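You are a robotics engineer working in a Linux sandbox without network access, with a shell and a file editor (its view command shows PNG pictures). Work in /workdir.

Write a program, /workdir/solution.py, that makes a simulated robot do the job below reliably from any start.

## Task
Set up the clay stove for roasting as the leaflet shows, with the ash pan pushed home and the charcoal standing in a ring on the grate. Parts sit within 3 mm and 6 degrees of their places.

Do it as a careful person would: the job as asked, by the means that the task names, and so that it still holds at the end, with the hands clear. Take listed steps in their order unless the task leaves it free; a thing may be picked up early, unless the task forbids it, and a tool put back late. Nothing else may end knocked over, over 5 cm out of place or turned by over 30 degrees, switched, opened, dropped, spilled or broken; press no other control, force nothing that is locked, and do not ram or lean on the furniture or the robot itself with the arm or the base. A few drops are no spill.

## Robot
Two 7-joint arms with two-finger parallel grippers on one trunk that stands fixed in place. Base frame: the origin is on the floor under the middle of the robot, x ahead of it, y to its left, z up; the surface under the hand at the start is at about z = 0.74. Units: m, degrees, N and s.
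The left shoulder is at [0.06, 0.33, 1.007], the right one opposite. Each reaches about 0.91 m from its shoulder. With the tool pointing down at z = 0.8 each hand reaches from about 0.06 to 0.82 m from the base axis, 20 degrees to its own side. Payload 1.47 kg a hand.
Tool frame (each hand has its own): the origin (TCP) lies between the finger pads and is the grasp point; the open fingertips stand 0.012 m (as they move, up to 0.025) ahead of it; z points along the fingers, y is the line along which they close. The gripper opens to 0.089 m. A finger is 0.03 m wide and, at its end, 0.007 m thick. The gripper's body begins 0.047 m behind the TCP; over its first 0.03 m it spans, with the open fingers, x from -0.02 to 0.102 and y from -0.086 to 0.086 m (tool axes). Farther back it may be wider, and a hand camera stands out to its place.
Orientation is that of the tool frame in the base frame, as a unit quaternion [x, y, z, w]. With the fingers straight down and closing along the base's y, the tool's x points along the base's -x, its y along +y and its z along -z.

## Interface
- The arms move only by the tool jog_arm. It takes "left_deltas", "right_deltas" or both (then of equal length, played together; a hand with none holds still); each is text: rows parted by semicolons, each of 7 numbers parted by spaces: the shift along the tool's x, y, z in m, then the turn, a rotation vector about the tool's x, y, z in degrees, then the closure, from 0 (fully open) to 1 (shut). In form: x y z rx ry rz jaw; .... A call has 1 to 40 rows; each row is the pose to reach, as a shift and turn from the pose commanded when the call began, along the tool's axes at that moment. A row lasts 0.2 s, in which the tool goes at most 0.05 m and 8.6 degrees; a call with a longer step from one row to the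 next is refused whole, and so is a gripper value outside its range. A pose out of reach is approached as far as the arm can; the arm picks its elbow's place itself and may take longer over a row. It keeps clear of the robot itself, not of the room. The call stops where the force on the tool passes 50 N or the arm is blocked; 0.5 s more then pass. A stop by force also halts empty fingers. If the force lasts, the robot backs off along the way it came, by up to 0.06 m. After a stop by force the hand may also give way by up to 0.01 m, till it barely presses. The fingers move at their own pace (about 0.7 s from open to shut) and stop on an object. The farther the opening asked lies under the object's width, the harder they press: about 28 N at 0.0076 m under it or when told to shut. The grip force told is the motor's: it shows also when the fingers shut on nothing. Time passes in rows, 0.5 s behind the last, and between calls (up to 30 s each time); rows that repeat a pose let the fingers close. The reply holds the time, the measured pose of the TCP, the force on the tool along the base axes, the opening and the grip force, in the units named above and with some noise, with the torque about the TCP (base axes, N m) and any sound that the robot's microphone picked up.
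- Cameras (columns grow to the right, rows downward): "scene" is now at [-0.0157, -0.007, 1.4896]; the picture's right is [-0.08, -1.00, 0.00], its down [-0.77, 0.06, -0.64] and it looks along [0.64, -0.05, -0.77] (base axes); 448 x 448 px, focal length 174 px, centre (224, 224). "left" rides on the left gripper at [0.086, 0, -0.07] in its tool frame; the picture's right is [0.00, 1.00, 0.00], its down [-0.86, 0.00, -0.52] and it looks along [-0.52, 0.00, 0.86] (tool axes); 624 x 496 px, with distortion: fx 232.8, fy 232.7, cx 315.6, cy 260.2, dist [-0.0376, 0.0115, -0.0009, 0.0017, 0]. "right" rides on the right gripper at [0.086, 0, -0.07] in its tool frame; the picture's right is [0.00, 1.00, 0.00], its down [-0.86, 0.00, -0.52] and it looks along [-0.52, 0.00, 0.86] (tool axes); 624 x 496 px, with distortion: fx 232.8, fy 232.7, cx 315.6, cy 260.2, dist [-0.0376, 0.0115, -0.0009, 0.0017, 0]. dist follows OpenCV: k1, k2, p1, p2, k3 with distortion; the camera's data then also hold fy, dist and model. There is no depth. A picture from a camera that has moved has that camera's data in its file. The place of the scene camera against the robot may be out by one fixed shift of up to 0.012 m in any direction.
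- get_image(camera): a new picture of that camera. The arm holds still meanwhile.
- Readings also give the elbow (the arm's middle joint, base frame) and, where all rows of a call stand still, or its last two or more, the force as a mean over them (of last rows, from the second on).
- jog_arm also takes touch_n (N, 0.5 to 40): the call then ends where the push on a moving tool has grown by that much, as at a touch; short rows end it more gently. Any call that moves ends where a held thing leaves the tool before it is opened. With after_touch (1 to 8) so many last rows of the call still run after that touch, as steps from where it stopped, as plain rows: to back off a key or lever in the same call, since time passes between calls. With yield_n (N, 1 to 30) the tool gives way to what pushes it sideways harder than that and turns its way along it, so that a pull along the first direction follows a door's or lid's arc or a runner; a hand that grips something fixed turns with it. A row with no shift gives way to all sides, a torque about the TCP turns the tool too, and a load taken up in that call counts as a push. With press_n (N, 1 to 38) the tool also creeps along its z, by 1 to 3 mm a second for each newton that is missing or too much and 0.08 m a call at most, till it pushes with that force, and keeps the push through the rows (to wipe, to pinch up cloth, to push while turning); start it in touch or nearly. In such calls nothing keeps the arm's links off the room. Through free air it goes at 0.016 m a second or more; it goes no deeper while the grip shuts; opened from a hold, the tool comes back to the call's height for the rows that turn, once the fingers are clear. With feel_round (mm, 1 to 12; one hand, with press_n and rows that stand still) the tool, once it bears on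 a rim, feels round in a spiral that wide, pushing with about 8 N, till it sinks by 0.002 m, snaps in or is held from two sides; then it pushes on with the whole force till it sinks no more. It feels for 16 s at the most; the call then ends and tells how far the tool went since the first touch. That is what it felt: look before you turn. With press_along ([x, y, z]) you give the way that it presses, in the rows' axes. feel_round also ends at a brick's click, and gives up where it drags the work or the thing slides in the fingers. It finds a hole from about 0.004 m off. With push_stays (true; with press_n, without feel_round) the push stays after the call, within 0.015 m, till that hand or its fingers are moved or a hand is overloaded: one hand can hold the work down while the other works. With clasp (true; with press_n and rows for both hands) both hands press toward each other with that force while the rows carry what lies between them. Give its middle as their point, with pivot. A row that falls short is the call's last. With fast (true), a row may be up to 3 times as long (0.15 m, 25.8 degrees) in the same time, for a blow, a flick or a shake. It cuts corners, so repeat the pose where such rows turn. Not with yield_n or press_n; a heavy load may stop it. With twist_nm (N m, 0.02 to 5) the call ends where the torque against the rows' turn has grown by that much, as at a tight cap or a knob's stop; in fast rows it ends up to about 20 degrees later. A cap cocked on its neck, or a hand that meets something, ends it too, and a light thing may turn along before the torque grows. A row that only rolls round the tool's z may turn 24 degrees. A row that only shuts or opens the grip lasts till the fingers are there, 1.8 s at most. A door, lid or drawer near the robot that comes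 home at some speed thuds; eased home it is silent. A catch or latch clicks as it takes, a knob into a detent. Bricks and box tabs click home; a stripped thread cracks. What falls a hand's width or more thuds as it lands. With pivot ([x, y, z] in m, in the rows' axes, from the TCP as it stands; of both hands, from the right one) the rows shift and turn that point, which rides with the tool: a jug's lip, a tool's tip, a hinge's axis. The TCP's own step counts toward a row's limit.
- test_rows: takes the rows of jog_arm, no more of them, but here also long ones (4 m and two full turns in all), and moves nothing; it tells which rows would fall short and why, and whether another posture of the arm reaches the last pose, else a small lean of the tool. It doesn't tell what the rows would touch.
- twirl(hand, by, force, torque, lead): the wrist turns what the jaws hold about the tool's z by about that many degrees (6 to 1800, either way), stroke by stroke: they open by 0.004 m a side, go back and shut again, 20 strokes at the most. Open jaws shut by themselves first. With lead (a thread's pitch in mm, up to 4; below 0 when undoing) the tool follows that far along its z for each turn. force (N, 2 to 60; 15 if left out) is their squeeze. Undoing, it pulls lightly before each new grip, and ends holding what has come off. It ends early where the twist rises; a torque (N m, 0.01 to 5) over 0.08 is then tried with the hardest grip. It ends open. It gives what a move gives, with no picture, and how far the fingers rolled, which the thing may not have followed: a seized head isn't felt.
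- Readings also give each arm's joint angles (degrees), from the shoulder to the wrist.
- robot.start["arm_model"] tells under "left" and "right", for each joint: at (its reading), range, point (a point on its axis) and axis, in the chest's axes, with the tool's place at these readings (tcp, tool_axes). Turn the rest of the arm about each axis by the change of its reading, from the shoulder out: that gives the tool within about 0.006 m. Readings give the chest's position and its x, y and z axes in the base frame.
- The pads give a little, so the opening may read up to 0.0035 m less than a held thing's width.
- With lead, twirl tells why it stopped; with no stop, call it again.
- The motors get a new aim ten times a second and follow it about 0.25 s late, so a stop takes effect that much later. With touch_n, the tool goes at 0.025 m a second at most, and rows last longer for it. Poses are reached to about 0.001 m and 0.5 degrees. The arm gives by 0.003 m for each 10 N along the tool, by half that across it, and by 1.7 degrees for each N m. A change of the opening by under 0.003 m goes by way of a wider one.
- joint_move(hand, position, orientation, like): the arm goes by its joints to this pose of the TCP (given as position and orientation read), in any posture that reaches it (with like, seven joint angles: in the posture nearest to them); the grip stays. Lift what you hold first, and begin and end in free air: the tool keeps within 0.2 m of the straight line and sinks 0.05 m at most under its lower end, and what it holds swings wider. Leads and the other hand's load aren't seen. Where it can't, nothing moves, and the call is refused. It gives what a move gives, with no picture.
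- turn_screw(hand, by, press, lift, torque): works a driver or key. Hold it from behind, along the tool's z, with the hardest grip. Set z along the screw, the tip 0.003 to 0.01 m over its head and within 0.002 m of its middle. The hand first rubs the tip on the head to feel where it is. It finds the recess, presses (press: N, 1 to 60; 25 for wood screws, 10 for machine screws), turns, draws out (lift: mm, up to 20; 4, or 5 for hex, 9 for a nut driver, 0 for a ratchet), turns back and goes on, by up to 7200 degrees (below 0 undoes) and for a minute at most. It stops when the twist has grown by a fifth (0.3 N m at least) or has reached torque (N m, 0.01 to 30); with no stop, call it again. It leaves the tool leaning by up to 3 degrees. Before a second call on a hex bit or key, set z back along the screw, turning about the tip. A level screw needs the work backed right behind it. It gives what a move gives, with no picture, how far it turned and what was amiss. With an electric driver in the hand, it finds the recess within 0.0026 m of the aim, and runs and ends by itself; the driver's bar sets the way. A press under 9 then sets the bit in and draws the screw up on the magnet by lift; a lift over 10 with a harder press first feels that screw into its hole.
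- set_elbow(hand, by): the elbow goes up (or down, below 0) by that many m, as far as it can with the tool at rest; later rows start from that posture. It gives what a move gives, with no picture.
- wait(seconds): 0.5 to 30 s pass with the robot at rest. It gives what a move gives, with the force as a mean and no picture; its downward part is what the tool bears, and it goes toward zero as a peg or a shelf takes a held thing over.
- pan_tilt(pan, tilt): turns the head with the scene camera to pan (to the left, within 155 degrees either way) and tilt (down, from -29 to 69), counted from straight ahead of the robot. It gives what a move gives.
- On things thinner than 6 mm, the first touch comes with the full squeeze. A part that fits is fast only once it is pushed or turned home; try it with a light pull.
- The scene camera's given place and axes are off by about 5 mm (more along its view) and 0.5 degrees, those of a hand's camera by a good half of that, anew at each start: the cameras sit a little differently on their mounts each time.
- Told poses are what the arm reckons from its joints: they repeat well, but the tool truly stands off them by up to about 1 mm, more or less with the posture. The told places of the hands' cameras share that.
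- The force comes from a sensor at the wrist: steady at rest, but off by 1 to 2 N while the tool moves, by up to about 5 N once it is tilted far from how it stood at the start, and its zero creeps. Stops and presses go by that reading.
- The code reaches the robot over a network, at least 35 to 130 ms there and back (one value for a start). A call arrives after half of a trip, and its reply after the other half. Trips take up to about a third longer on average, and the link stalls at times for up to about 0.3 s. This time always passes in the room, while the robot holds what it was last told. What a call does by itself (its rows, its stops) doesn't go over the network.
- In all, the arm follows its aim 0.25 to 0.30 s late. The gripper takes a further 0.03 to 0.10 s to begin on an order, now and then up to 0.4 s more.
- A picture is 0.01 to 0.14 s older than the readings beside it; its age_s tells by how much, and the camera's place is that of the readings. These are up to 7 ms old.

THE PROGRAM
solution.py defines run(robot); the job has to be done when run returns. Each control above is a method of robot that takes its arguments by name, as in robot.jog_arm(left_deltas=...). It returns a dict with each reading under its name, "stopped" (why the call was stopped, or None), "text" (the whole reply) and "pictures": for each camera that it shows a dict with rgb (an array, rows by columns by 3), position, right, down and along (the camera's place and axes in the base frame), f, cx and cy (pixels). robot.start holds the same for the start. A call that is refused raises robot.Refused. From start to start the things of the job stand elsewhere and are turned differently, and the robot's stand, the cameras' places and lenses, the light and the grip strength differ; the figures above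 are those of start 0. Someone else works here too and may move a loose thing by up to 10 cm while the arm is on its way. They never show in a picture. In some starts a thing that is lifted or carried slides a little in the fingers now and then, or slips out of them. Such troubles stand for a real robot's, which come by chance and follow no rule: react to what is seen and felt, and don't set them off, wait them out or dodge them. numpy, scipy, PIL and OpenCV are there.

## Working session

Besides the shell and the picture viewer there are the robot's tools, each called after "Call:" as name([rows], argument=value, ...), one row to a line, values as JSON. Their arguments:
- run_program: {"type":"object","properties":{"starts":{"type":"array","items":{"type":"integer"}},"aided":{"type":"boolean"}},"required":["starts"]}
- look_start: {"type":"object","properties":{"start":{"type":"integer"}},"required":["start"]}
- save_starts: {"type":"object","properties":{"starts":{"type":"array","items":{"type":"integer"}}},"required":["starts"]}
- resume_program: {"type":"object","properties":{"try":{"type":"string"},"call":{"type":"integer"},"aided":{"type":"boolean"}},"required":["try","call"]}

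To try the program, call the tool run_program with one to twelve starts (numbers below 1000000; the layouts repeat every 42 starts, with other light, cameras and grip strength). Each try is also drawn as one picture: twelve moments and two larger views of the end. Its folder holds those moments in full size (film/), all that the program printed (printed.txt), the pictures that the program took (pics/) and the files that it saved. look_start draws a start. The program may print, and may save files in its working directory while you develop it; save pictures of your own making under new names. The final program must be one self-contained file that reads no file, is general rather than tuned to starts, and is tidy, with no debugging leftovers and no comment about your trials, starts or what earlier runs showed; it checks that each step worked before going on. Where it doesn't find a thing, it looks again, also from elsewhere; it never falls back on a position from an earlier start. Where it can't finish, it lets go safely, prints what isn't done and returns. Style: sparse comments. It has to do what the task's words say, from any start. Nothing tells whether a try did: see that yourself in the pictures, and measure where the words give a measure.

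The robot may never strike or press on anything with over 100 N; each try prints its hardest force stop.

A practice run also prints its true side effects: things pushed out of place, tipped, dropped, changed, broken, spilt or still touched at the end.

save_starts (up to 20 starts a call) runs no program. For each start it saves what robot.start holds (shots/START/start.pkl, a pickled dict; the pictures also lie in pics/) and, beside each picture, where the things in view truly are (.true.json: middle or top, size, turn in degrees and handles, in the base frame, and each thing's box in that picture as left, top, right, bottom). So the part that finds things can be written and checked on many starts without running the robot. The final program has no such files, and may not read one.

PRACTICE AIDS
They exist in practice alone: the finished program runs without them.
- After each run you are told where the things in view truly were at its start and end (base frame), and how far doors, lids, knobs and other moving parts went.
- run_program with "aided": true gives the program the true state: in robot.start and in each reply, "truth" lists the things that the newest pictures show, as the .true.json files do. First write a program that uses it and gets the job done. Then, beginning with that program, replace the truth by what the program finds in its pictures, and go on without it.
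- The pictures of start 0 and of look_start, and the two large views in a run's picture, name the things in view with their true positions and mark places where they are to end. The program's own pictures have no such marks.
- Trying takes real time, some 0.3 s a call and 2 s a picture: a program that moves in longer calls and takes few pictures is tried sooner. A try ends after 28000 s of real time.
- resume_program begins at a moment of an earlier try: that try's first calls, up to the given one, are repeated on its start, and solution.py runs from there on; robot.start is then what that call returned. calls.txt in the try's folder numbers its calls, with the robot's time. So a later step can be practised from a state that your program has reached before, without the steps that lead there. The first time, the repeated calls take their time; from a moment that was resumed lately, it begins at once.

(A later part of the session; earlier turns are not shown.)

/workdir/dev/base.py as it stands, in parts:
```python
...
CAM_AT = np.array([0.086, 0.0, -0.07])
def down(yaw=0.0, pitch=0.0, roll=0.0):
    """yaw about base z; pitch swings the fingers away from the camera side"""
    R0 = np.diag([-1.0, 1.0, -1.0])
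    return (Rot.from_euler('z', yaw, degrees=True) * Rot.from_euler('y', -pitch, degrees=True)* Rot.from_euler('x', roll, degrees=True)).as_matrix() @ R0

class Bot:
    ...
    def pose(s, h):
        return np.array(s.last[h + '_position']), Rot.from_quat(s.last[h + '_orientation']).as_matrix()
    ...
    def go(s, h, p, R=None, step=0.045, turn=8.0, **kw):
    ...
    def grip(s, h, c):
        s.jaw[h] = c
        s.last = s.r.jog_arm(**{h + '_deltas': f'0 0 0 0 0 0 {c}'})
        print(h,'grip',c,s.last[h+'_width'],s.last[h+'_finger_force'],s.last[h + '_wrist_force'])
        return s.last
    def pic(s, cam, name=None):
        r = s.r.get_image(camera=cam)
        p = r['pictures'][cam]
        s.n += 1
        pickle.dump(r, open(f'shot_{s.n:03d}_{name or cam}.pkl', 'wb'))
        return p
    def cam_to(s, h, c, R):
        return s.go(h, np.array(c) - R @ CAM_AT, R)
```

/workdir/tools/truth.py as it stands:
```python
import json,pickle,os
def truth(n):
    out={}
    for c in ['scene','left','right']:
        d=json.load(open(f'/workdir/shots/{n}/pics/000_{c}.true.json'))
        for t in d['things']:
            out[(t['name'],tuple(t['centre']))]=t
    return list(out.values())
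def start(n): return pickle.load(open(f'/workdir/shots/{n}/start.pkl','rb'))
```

View /workdir/v/a.png

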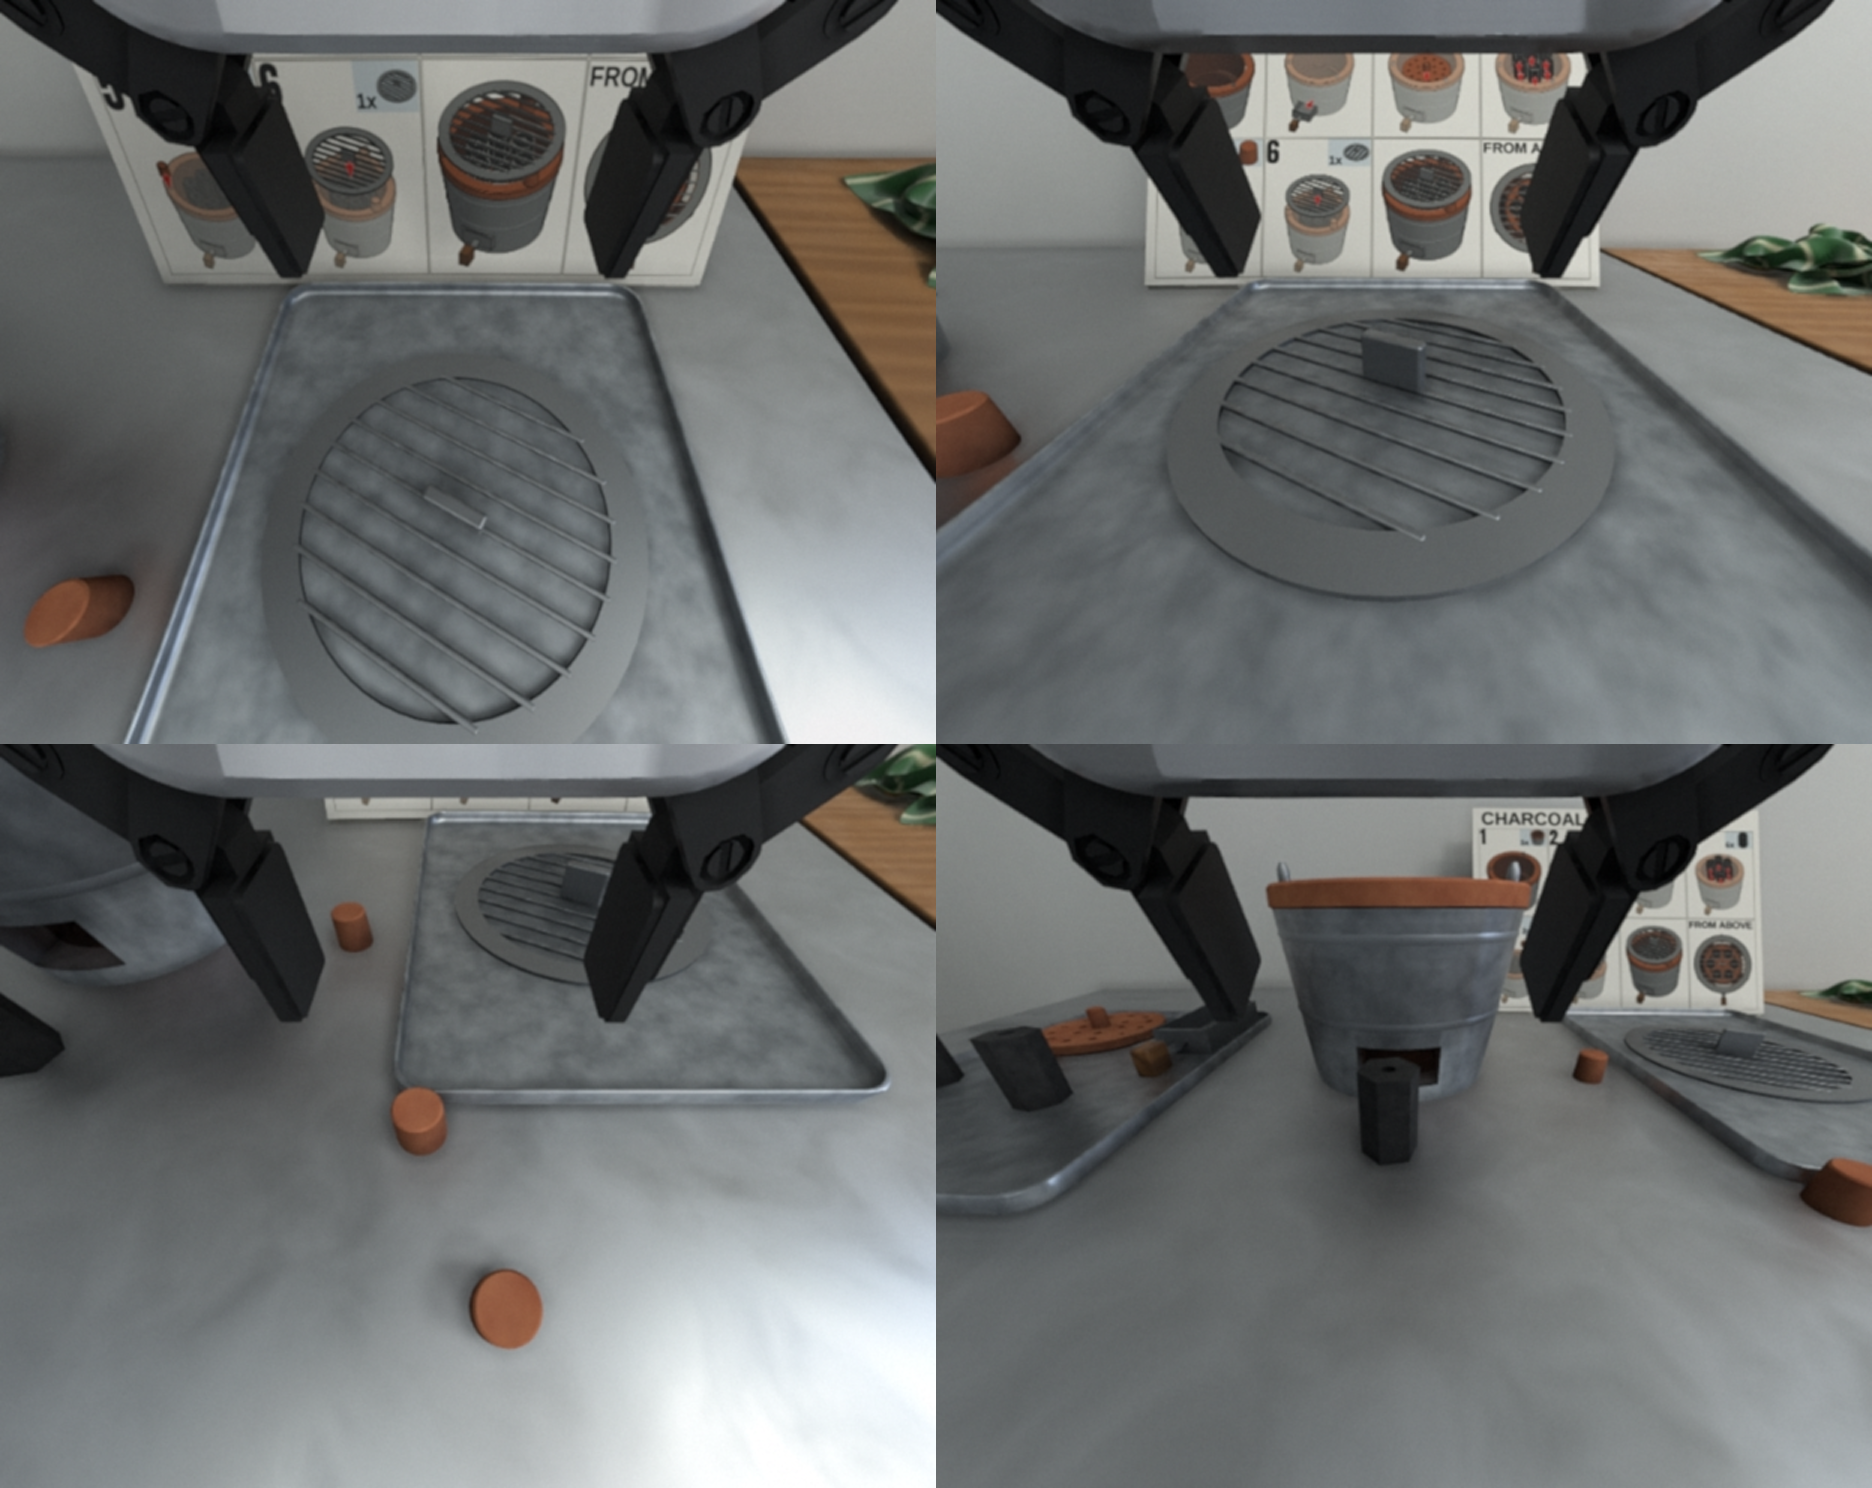

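View /workdir/v/b.png

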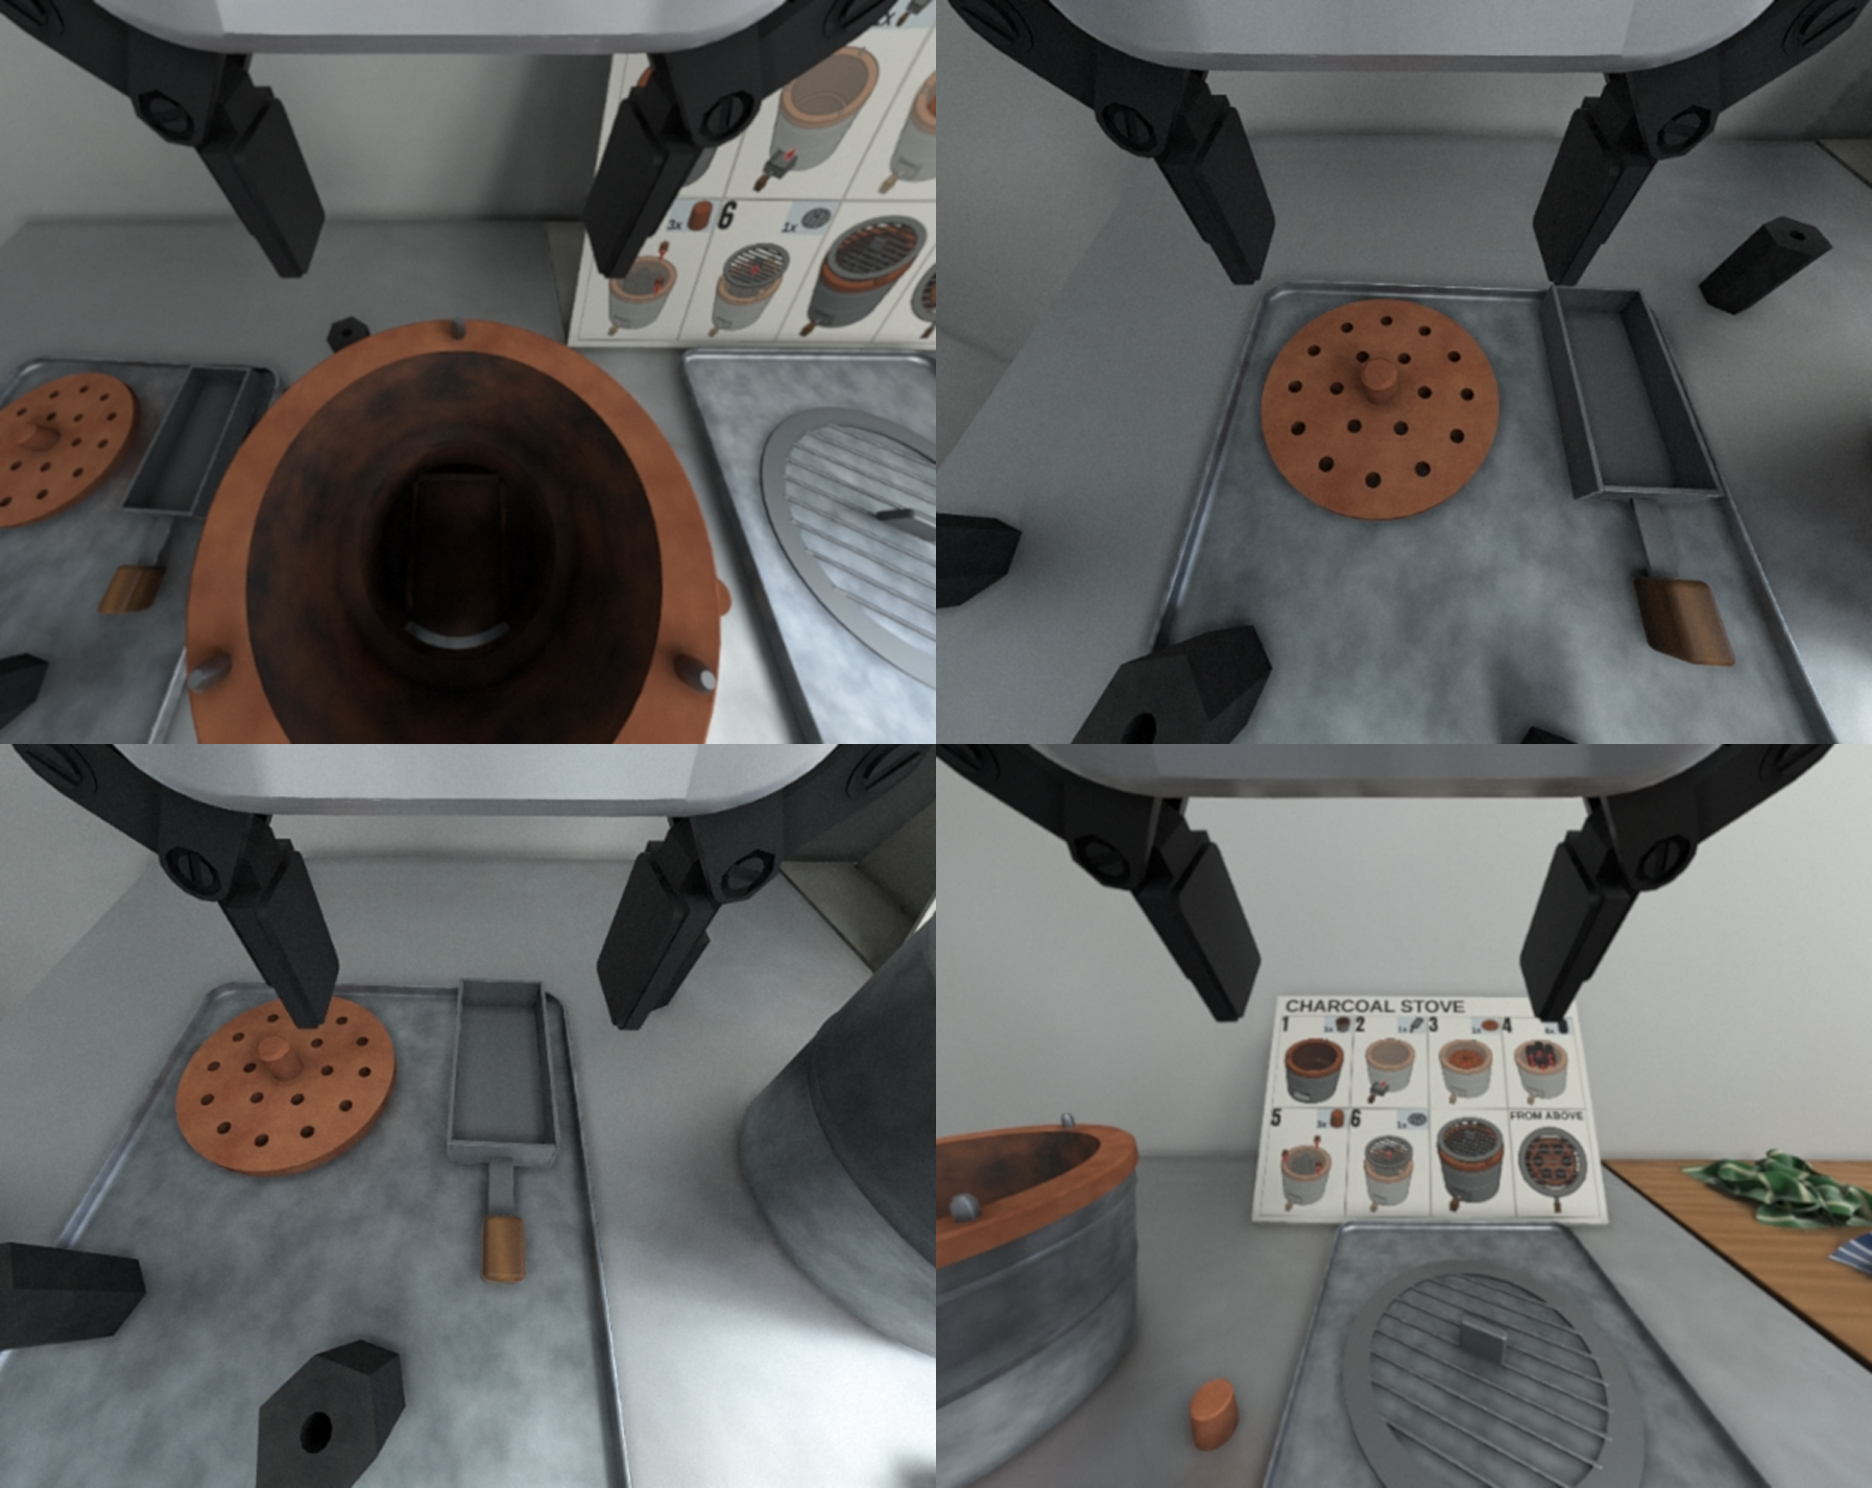

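```bash
cd /workdir; cat > dev/kin.py <<'E'
def rot(axis, a):
    x, y, z = axis
    c, s = math.cos(a), math.sin(a)
    t = 1 - c
    return np.array([[t * x * x + c, t * x * y - s * z, t * x * z + s * y],
                     [t * x * y + s * z, t * y * y + c, t * y * z - s * x],
                     [t * x * z - s * y, t * y * z + s * x, t * z * z + c]])

class Chain:
    def __init__(self, start, hand):
        m = start['arm_model'][hand]
        chest = np.array(start['chest position'])
        self.at = np.radians(m['at'])
        self.lo, self.hi = np.radians(m['range']).T
        self.point = np.array(m['point']) + chest
        self.axis = np.array(m['axis']) / np.linalg.norm(m['axis'], axis=1)[:, None]
        self.tcp = np.array(m['tcp']) + chest
        self.tool = Rot.from_matrix(np.array(m['tool_axes']).T).as_matrix()
    def fk(self, q):
        R, t = np.eye(3), np.zeros(3)
        pts, axes = np.empty((7, 3)), np.empty((7, 3))
        for i in range(7):
            pts[i], axes[i] = R @ self.point[i] + t, R @ self.axis[i]
            R = R @ rot(self.axis[i], q[i] - self.at[i])
            t = pts[i] - R @ self.point[i]
        return R @ self.tcp + t, R @ self.tool, pts, axes
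    def solve(self, p, R, q, pull=0.3, n=60):
        q = np.array(q, float)
        lo, hi = self.lo + 0.1, self.hi - 0.1
        for k in range(n):
            t, Q, pts, axes = self.fk(q)
            e = np.r_[p - t, 0.3 * Rot.from_matrix(R @ Q.T).as_rotvec()]
            J = np.vstack([np.cross(axes, t - pts).T, 0.3 * axes.T])
            Ji = J.T @ np.linalg.inv(J @ J.T + 1e-5 * np.eye(6))
            g = np.zeros(7); g[2] = -q[2]; g[4] = -0.3*q[4]
            g -= 4 * (np.maximum(q - hi + 0.25, 0) - np.maximum(lo + 0.25 - q, 0))
            d = Ji @ e + (pull if k < n - 10 else 0) * (g - Ji @ (J @ g))
            m = np.abs(d).max()
            q = np.clip(q + d * min(1, 0.4 / max(m, 1e-9)), lo, hi)
            if m < 2e-3 and np.abs(e).max() < 3e-4: break
        return q, np.linalg.norm(e)
    def ik(self, p, R):
        p = np.array(p, float)
        sh = self.point[0]
        az = math.atan2(p[1] - sh[1], p[0] - sh[0]) * self.axis[0][2]
        best = None
        q = np.radians([0, 15, 0, 100, 0, 65, 0]); q[0] = az
        _, Q, _, axes = self.fk(q)
        a = math.atan2(np.cross(Q[:, 0], R[:, 0]) @ axes[6], Q[:, 0] @ R[:, 0])
        q[6] = np.clip(a, -2.8, 2.8)
        return self.solve(p, R, q)
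E
cat > dev/base2.py <<'E'
class Bot2(Bot):
    def __init__(s, robot):
        super().__init__(robot)
        if 'arm_model' in robot.start:
            s.ch = {h: Chain(robot.start, h) for h in ('left', 'right')}
    def jm(s, h, p, R):
        q, e = s.ch[h].ik(p, R)
        t0=s.last['time_s']
        try:
            s.last = s.r.joint_move(hand=h, position=[float(v) for v in p], orientation=[float(v) for v in Rot.from_matrix(R).as_quat()], like=[float(v) for v in np.degrees(q)])
        except s.r.Refused as ex:
            print('REFUSED', ex, np.round(p,3), np.round(np.degrees(q)), e); return None
        P, Q = s.pose(h)
        print(h, 'jm', np.round(p, 4), 'err mm', np.round((P - p) * 1000, 1), 'deg', round(np.degrees(Rot.from_matrix(Q.T @ R).magnitude()), 2), s.last['stopped'], s.last[h + '_wrist_force'], np.round(np.degrees(q)), round(e,4), s.last[h+'_joint angles'], round(s.last['time_s']-t0,1))
        return s.last
E
python3 - <<'E'
import sys; sys.path.insert(0,'tools')
from truth import *
exec(open('dev/base.py').read()); exec(open('dev/kin.py').read())
s=start(0)
for h in ['left','right']:
    c=Chain(s,h)
    print(np.round(c.fk(np.zeros(7))[2],3), np.round(c.fk(np.zeros(7))[3],2), c.fk(np.zeros(7))[0], np.round(c.fk(np.zeros(7))[1],2))
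c=Chain(s,'right')
print(c.fk(np.radians([-148.0, -60.3, 138.0, 30.0, 35.7, 96.4, -167.8]))[:2])
t=time.time()
for yaw in range(0,360,30):
    q,e=c.ik([0.625,-0.083,0.97],down(yaw)); print(yaw,np.round(np.degrees(q)),round(e,4))
print(time.time()-t)
for z in [0.77,0.85,0.92,1.0,1.05,1.1]:
  for pitch in [0,15,30,45]:
    r=0.5
    while c.ik([0.06+r,-0.33,z],down(180,-pitch))[1]<1e-3: r+=0.01
    print(z,pitch,round(r-0.01,2),end=' | ')
  print()
E
```

```text
[[ 0.06   0.33   1.007]
 [ 0.06   0.33   1.007]
 [ 0.06   0.33   1.3  ]
 [ 0.112  0.33   1.3  ]
 [ 0.035  0.33   1.643]
 [ 0.035  0.33   1.643]
 [-0.041  0.33   1.739]] [[ 0.  0. -1.]
 [ 0.  1.  0.]
 [ 0. -0. -1.]
 [ 0.  1. -0.]
 [ 0. -0. -1.]
 [-0.  1. -0.]
 [ 0.  0. -1.]] [-0.04118923  0.32984414  1.88927676] [[-1.  0. -0.]
 [-0. -1. -0.]
 [-0. -0.  1.]]
[[ 0.06  -0.33   1.007]
 [ 0.06  -0.33   1.007]
 [ 0.06  -0.33   1.3  ]
 [ 0.113 -0.33   1.3  ]
 [ 0.035 -0.33   1.642]
 [ 0.035 -0.33   1.642]
 [-0.041 -0.33   1.739]] [[ 0.  0.  1.]
 [-0.  1.  0.]
 [ 0.  0.  1.]
 [ 0.  1. -0.]
 [ 0.  0.  1.]
 [ 0.  1. -0.]
 [-0.  0.  1.]] [-0.04096599 -0.33005086  1.88926912] [[-1. -0. -0.]
 [ 0. -1.  0.]
 [-0.  0.  1.]]
(array([ 0.7004057 , -0.08352089,  0.970182  ]), array([[-0.99998665, -0.00238292, -0.00458431],
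       [-0.00237221,  0.99999445, -0.00234022],
       [ 0.00458987, -0.00232932, -0.99998675]]))
0 [  23.   30.    1.   76.   -0.   74. -156.] 0.0
30 [ 35.  30. -15.  76.   8.  74. 169.] 0.0
60 [ 24.  30.   0.  76.   0.  74. 144.] 0.0002
90 [ 24.  30.   0.  76.   0.  74. 114.] 0.0002
120 [24. 30.  0. 76.  0. 74. 84.] 0.0002
150 [24. 30.  0. 76.  0. 74. 54.] 0.0002
180 [24. 30.  0. 76.  0. 74. 24.] 0.0002
210 [24. 30.  0. 76.  0. 74. -6.] 0.0002
240 [ 24.  30.   0.  76.   0.  74. -36.] 0.0002
270 [ 24.  30.   0.  76.   0.  74. -66.] 0.0002
300 [ 24.  30.   0.  76.   0.  74. -96.] 0.0002
330 [  24.   30.    0.   76.    0.   74. -126.] 0.0002
0.020688772201538086
0.77 0 0.72 | 0.77 15 0.78 | 0.77 30 0.83 | 0.77 45 0.86 | 
0.85 0 0.71 | 0.85 15 0.78 | 0.85 30 0.83 | 0.85 45 0.87 | 
0.92 0 0.7 | 0.92 15 0.77 | 0.92 30 0.83 | 0.92 45 0.87 | 
1.0 0 0.67 | 1.0 15 0.75 | 1.0 30 0.81 | 1.0 45 0.86 | 
1.05 0 0.65 | 1.05 15 0.73 | 1.05 30 0.8 | 1.05 45 0.85 | 
1.1 0 0.62 | 1.1 15 0.7 | 1.1 30 0.78 | 1.1 45 0.84 | 
```

```bash
cd /workdir; python3 - <<'E'
import pickle
r=pickle.load(open('runs/005_start0/shot_002_leaf2.pkl','rb'))
print(r['truth']); print(r['text']); print({k:v for k,v in r['pictures']['right'].items() if k!='rgb'})
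E
cat > tools/cam.py <<'E'
import numpy as np, cv2, pickle, json
class Cam:
    def __init__(s,p):
        s.rgb=p['rgb']; s.c=np.array(p['position'],float)
        s.R=np.array([p['right'],p['down'],p['along']],float)
        u,_,vt=np.linalg.svd(s.R); s.R=u@vt
        s.K=np.array([[p['f'],0,p['cx']],[0,p.get('fy',p['f']),p['cy']],[0,0,1.]])
        s.d=np.array(p.get('dist',np.zeros(5)),float)
    def proj(s,X):
        X=np.asarray(X,float); sh=X.shape[:-1]
        P=(X.reshape(-1,3)-s.c)@s.R.T
        x,y=P[:,0]/P[:,2],P[:,1]/P[:,2]; r2=x*x+y*y; k1,k2,p1,p2,k3=s.d
        g=1+r2*(k1+r2*(k2+r2*k3))
        u=x*g+2*p1*x*y+p2*(r2+2*x*x); v=y*g+p1*(r2+2*y*y)+2*p2*x*y
        out=np.stack([u*s.K[0,0]+s.K[0,2],v*s.K[1,1]+s.K[1,2]],-1)
        out[(P[:,2]<0.01)|(r2>4)]=-1e4
        return out.reshape(*sh,2)
    def ray(s,uv):
        n=cv2.undistortPointsIter(np.asarray(uv,float).reshape(-1,1,2),s.K,s.d,None,None,(3,30,1e-9)).reshape(-1,2)
        return np.c_[n,np.ones(len(n))]@s.R
    def onz(s,uv,z):
        d=s.ray(uv); return s.c+d*((z-s.c[2])/d[:,2])[:,None]
    def plane(s,o,ex,ey,w,h,res):
        gx,gy=np.meshgrid((np.arange(w)-w/2+.5)*res,(np.arange(h)-h/2+.5)*res)
        uv=s.proj(np.array(o)+gx[...,None]*np.array(ex)+gy[...,None]*np.array(ey)).astype(np.float32)
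        return cv2.remap(s.rgb,uv[...,0],uv[...,1],cv2.INTER_CUBIC)
def load(f):
    r=pickle.load(open(f,'rb')); p=list(r['pictures'].values())[0]; c=Cam(p); c.truth=r.get('truth'); return c
def tri(cams,uvs):
    A=np.zeros((3,3)); b=np.zeros(3)
    for c,uv in zip(cams,uvs):
        d=c.ray(uv)[0]; d/=np.linalg.norm(d); M=np.eye(3)-np.outer(d,d); A+=M; b+=M@c.c
    return np.linalg.solve(A,b)
E
python3 - <<'E'
import sys; sys.path.insert(0,'/workdir/tools')
from cam import *
a=load('/workdir/runs/005_start0/shot_001_leaf1.pkl'); b=load('/workdir/runs/005_start0/shot_002_leaf2.pkl')
f=lambda x,y,s,ox=0,oy=0:[623-((x-ox+.5)/s-.5),495-((y-oy+.5)/s-.5)]
print(tri([a,b],[f(1277,996,1.5,936,744),f(506,565,2.5)]))
print(tri([a,b],[f(1578,996,1.5,936,744),f(1161,567,2.5)]))
print(a.onz([f(1253,1222,1.5,936,744),f(1608,1223,1.5,936,744)],0.741))
E
```

```text
[{'name': 'clay stove', 'centre': [0.625, -0.083, 0.821], 'size': [0.198, 0.198, 0.162], 'yaw': -90.0, 'tilt': 0, 'foot_top_z': [0.74, 0.902]}, {'name': 'ash pan', 'centre': [0.67, 0.133, 0.758], 'size': [0.056, 0.178, 0.026], 'yaw': -93.0, 'tilt': 0, 'foot_top_z': [0.745, 0.771]}, {'name': 'clay grate', 'centre': [0.694, 0.26, 0.762], 'size': [0.128, 0.128, 0.034], 'yaw': -93.0, 'tilt': 0, 'foot_top_z': [0.745, 0.779]}, {'name': 'charcoal briquette', 'centre': [0.612, 0.45, 0.767], 'size': [0.031, 0.036, 0.055], 'yaw': 40.0, 'tilt': 0, 'foot_top_z': [0.74, 0.795]}, {'name': 'charcoal briquette', 'centre': [0.573, 0.318, 0.772], 'size': [0.031, 0.036, 0.055], 'yaw': 68.0, 'tilt': 0, 'foot_top_z': [0.745, 0.8]}, {'name': 'charcoal briquette', 'centre': [0.778, 0.013, 0.767], 'size': [0.031, 0.036, 0.055], 'yaw': -94.0, 'tilt': 0, 'foot_top_z': [0.74, 0.795]}, {'name': 'charcoal briquette', 'centre': [0.446, 0.376, 0.767],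 'size': [0.031, 0.036, 0.055], 'yaw': -178.0, 'tilt': 0, 'foot_top_z': [0.74, 0.795]}, {'name': 'charcoal briquette', 'centre': [0.541, 0.193, 0.772], 'size': [0.031, 0.036, 0.055], 'yaw': 104.0, 'tilt': 0, 'foot_top_z': [0.745, 0.8]}, {'name': 'charcoal briquette', 'centre': [0.489, -0.078, 0.767], 'size': [0.031, 0.036, 0.055], 'yaw': -168.0, 'tilt': 0, 'foot_top_z': [0.74, 0.795]}, {'name': 'pot rest', 'centre': [0.363, -0.346, 0.752], 'size': [0.025, 0.025, 0.024], 'yaw': 41.0, 'tilt': 0, 'foot_top_z': [0.74, 0.764]}, {'name': 'pot rest', 'centre': [0.592, -0.253, 0.752], 'size': [0.025, 0.025, 0.024], 'yaw': -171.0, 'tilt': 0, 'foot_top_z': [0.74, 0.764]}, {'name': 'pot rest', 'centre': [0.438, -0.311, 0.752], 'size': [0.025, 0.025, 0.024], 'yaw': -159.0, 'tilt': 0, 'foot_top_z': [0.74, 0.764]}, {'name': 'round grill', 'centre': [0.635, -0.423, 0.759], 'size': [0.196, 0.196, 0.028], 'yaw': 63.0, 'tilt': 0, 'foot_top_z': [0.745, 0.773]}, {'name': 'grill tray', 'centre': [0.622, -0.425, 0.747], 'size': [0.26, 0.34, 0.014], 'yaw': -90.0, 'tilt': 0, 'foot_top_z': [0.74, 0.754]}, {'name': 'stove leaflet', 'centre': [0.895, -0.4, 0.873], 'size': [0.42, 0.193, 0.265], 'yaw': -90.0, 'tilt': 0, 'foot_top_z': [0.74, 1.005]}, {'name': 'charcoal tray', 'centre': [0.604, 0.219, 0.747], 'size': [0.26, 0.34, 0.014], 'yaw': -93.0, 'tilt': 0, 'foot_top_z': [0.74, 0.754]}]
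taken
{'position': array([ 0.5805, -0.3603,  0.9496]), 'right': array([-0.0051,  1.    , -0.001 ]), 'down': array([-1.109e-01,  5.000e-04,  9.938e-01]), 'along': array([0.9938, 0.0052, 0.1109]), 'f': 232.8, 'cx': 315.6, 'cy': 260.2, 'fy': 232.7, 'dist': array([-0.0376,  0.0115, -0.0009,  0.0017,  0.    ]), 'model': 'radial', 'age_s': 0.05}
[ 0.94516962 -0.19081751  1.00528271]
[ 0.97572342 -0.63081939  1.00899029]
[[ 0.80389626 -0.18862033  0.741     ]
 [ 0.80229792 -0.61435763  0.741     ]]
```

```bash
cd /workdir; cat > dev/e2.py <<'E'
def run(robot):
    b = Bot2(robot)
    def camj(h,c,R): return b.jm(h, np.array(c) - R @ CAM_AT, R)
    b.jm('left',[0.4,0.4,1.05],down(0))
    R=down(0,62)
    b.cam_to('right',[0.62,-0.5,0.93],R); b.pic('right','leafall')
    b.cam_to('right',[0.738,-0.55,0.858],R); b.pic('right','leafA')
    b.cam_to('right',[0.745,-0.545,0.850],R); b.pic('right','leafB')
    b.cam_to('right',[0.738,-0.45,0.858],R); b.pic('right','leafC')
    b.cam_to('right',[0.738,-0.35,0.858],R); b.pic('right','leafD')
    b.cam_to('right',[0.738,-0.25,0.858],R); b.pic('right','leafE')
    b.cam_to('right',[0.80,-0.55,0.975],R); b.pic('right','leafF')
    b.cam_to('right',[0.80,-0.45,0.975],R); b.pic('right','leafG')
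    b.cam_to('right',[0.80,-0.35,0.975],R); b.pic('right','leafH')
    b.go('right',[0.55,-0.35,1.05],down(0))
    S=np.array([0.625,-0.083,0])
    for yaw in (0,-60,-120,180,120,60):
        R=down(yaw)
        if b.jm('right',S+[0,0,1.0]-R@[0.06,0,0],R): b.pic('right',f'stove{yaw}')
    b.jm('right',[0.45,-0.15,1.0],down(0))
    b.go('right',[0.489,-0.078,0.86],down(0)); b.pic('right','briq')
    b.go('right',[0.489,-0.078,0.80],down(0)); b.pic('right','briq2')
    b.grip('right',1.0); b.pic('right','briq3')
    b.go('right',[0.489,-0.078,0.86],down(0)); b.pic('right','briq4')
    print(robot.wait(seconds=1)['text'])
    b.go('right',[0.33,-0.2,0.86],down(0))
    b.go('right',[0.33,-0.2,0.795],down(0),touch_n=3); 
    b.grip('right',0); b.go('right',[0.33,-0.2,0.86],down(0))
    b.go('right',[0.44,-0.083,0.84],down(0,30)); b.pic('right','door')
    b.go('right',[0.47,-0.083,0.80],down(0,35)); b.pic('right','door2')
    b.go('right',[0.47,-0.123,0.80],down(15,35)); b.pic('right','door3')
    b.go('right',[0.44,-0.123,0.90],down(0))
    b.go('right',[0.438,-0.311,0.90],down(0))
    b.go('right',[0.438,-0.311,0.772],down(0)); b.pic('right','rest')
    b.grip('right',1.0); b.pic('right','rest2')
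    b.go('right',[0.438,-0.311,1.0],down(0)); b.pic('right','rest3')
    b.jm('right',[0.40,-0.10,1.0],down(90,90))
    b.jm('left',[0.40,0.12,1.086],down(-90,90)); b.pic('left','restunder')
    b.go('left',[0.40,0.05,1.086],down(-90,90)); b.pic('left','restunder2'); b.pic('right','lefthand')
    b.go('left',[0.40,0.15,1.086],down(-90,90))
    b.jm('right',[0.40,-0.10,1.0],down(0)); b.pic('left','righthand')
    b.jm('right',[0.40,-0.10,1.0],down(-90)); b.pic('left','righthand2')
    b.jm('right',[0.438,-0.311,0.9],down(0))
    b.go('right',[0.438,-0.311,0.765],down(0),touch_n=3); b.grip('right',0)
    b.go('right',[0.438,-0.311,0.9],down(0))
    b.jm('left',[0.6,0.2,1.0],down(0))
    b.go('left',[0.70,0.133,0.86],down(0)); b.pic('left','pan1')
    b.go('left',[0.66,0.133,0.86],down(0)); b.pic('left','pan2')
    b.go('left',[0.66,0.20,0.88],down(-90)); b.pic('left','pan3')
    b.go('left',[0.66,0.17,0.84],down(-90,20)); b.pic('left','pan4')
    b.go('left',[0.72,0.26,0.87],down(0)); b.pic('left','grate')
E
cat dev/base.py dev/kin.py dev/base2.py dev/e2.py > solution.py
```

```text
(no output)
```

Call:
run_program(starts=[0], aided=true)

```text
start 0: the program ran to its end; ended at 116 s after 86 calls; force stops 1, the hardest at 50 N; side effects: none; picture: runs/006_start0/film.png
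truly, at the start (base frame, m): clay stove middle [0.625, -0.083, 0.821], turned -90.0 degrees; ash pan middle [0.67, 0.133, 0.758], turned -93.0 degrees; clay grate middle [0.694, 0.26, 0.762], turned -93.0 degrees; charcoal briquette middle [0.612, 0.45, 0.767], turned 40.0 degrees; charcoal briquette middle [0.573, 0.318, 0.772], turned 68.0 degrees; charcoal briquette middle [0.778, 0.013, 0.767], turned -94.0 degrees; charcoal briquette middle [0.446, 0.376, 0.767], turned -178.0 degrees; charcoal briquette middle [0.541, 0.193, 0.772], turned 104.0 degrees; charcoal briquette middle [0.489, -0.078, 0.767], turned -168.0 degrees; pot rest middle [0.363, -0.346, 0.752], turned 41.0 degrees; pot rest middle [0.592, -0.253, 0.752], turned -171.0 degrees; pot rest middle [0.438, -0.311, 0.752], turned -159.0 degrees; round grill middle [0.635, -0.423, 0.759], turned 63.0 degrees; charcoal tray middle [0.604, 0.219, 0.747], turned -93.0 degrees
truly, at the end (base frame, m): clay stove middle [0.625, -0.083, 0.821], turned -90.0 degrees; ash pan middle [0.67, 0.133, 0.758], turned -93.0 degrees; clay grate middle [0.694, 0.26, 0.762], turned -93.0 degrees; charcoal briquette middle [0.612, 0.45, 0.767], turned 40.0 degrees; charcoal briquette middle [0.573, 0.318, 0.772], turned 68.0 degrees; charcoal briquette middle [0.778, 0.013, 0.767], turned -94.0 degrees; charcoal briquette middle [0.446, 0.376, 0.767], turned -178.0 degrees; charcoal briquette middle [0.541, 0.193, 0.772], turned 104.0 degrees; charcoal briquette middle [0.329, -0.2, 0.767], turned -166.0 degrees; pot rest middle [0.363, -0.346, 0.752], turned 41.0 degrees; pot rest middle [0.592, -0.253, 0.752], turned -171.0 degrees; pot rest middle [0.435, -0.31, 0.752], turned -159.0 degrees; round grill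 middle [0.638, -0.421, 0.759], turned 63.0 degrees; charcoal tray middle [0.604, 0.219, 0.747], turned -93.0 degrees; grill tray middle [0.625, -0.423, 0.747], turned -90.0 degrees
 -39.8, -57.3, 128.7, -33.1, 78.3, -148.2] 75.7
REFUSED it found no way there; nothing moved [ 0.4 -0.1  1. ] [  73. -110. -110.  158.  -71.   42. -169.] 0.3419411904005303
left jm [0.4   0.12  1.086] err mm [-0.2 -0.2 -0.3] deg 0.0 None [0.1, 0.1, 0.3] [  87. -110.  -85.  155.  -64.   45. -169.] 0.2597 [108.5, -79.0, -83.4, 121.8, -166.6, -39.0, -90.6] 5.9
left go [0.4   0.05  1.086] err mm [-0.3  0.3  0.4] deg 0.0 None [-0.1, 0.0, 0.4] [117.6, -74.0, -87.8, 122.7, -153.9, -31.1, -103.2] 82.7
left go [0.4   0.15  1.086] err mm [ 0.2 -0.3  0.4] deg 0.19 None [0.1, -0.3, 0.4] [104.3, -70.4, -89.9, 121.9, -153.1, -46.0, -104.1] 84.0
right jm [ 0.4 -0.1  1. ] err mm [0.1 0.2 0.1] deg 0.28 None [-0.1, -0.2, -0.1] [  34.  -12.   -0.  125.   -0.   68. -146.] 0.0 [33.7, -12.6, 0.3, 124.8, 0.1, 67.6, -145.8] 1.9
right jm [ 0.4 -0.1  1. ] err mm [ 0.3 -0.1  0.4] deg 0.0 None [0.1, -0.1, -0.1] [ 34. -12.  -0. 125.  -0.  68. -56.] 0.0 [33.3, -12.5, 0.7, 124.6, 0.1, 67.8, -56.1] 2.7
right jm [ 0.438 -0.311  0.9  ] err mm [ 0.1 -0.1 -0.4] deg 0.43 None [-0.4, 0.0, 0.0] [  24.  -13.  -20.  142.   -6.   51. -169.] 0.017 [29.1, -13.4, -25.5, 141.5, -7.8, 51.1, -170.6] 3.1
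right go [ 0.438 -0.311  0.765] err mm [ 0.5  0.2 13.2] deg 0.43 stopped in row 3 (right hand): the force on the tool changed by as much as was asked; the commanded pose now lies on the row's line, as far along as the tool got [-0.2, -0.2, 1.0] [99.3, -34.3, -100.7, 144.0, -54.2, 42.9, -138.5] 98.6
right grip 0 0.0887 0.0 [-0.1, -0.1, 0.2]
right go [ 0.438 -0.311  0.9  ] err mm [ 0.3 -0.3  0.4] deg 0.38 None [-0.2, -0.1, 0.0] [78.5, -38.4, -69.6, 138.9, -40.4, 63.3, -145.4] 101.2
left jm [0.6 0.2 1. ] err mm [ 0.2 -0.4 -0.3] deg 0.28 None [0.2, 0.2, 0.1] [   7.   16.    7.   92.   -2.   73. -165.] 0.0 [7.3, 15.8, 7.3, 91.7, -1.9, 72.7, -164.9] 3.9
left go [0.7   0.133 0.86 ] err mm [0.  0.1 1.4] deg 0.34 None [0.0, 0.4, 0.0] [12.3, 46.3, 7.8, 67.2, -6.0, 66.6, -160.2] 107.5
left go [0.66  0.133 0.86 ] err mm [ 0.   0.4 -1.5] deg 0.43 None [0.0, 0.0, -0.2] [12.1, 37.7, 8.4, 82.2, -6.4, 60.5, -158.3] 109.2
left go [0.66 0.2  0.88] err mm [ -0.8 -34.8 -10.4] deg 44.46 None [0.1, 0.2, 0.0] [-30.2, 83.8, 99.7, 79.4, -85.6, 100.9, -175.3] 112.1
left go [0.66 0.17 0.84] err mm [-0.7 -3.1 30.3] deg 48.65 None [0.2, 0.2, -0.1] [-29.5, 87.8, 104.5, 79.5, -90.4, 104.8, -175.3] 113.8
left go [0.72 0.26 0.87] err mm [ 0.6 -0.1 -1.2] deg 0.66 None [0.1, 0.2, 0.0] [-29.8, 86.5, 103.5, 64.3, -92.3, 103.2, -145.2] 115.7
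```

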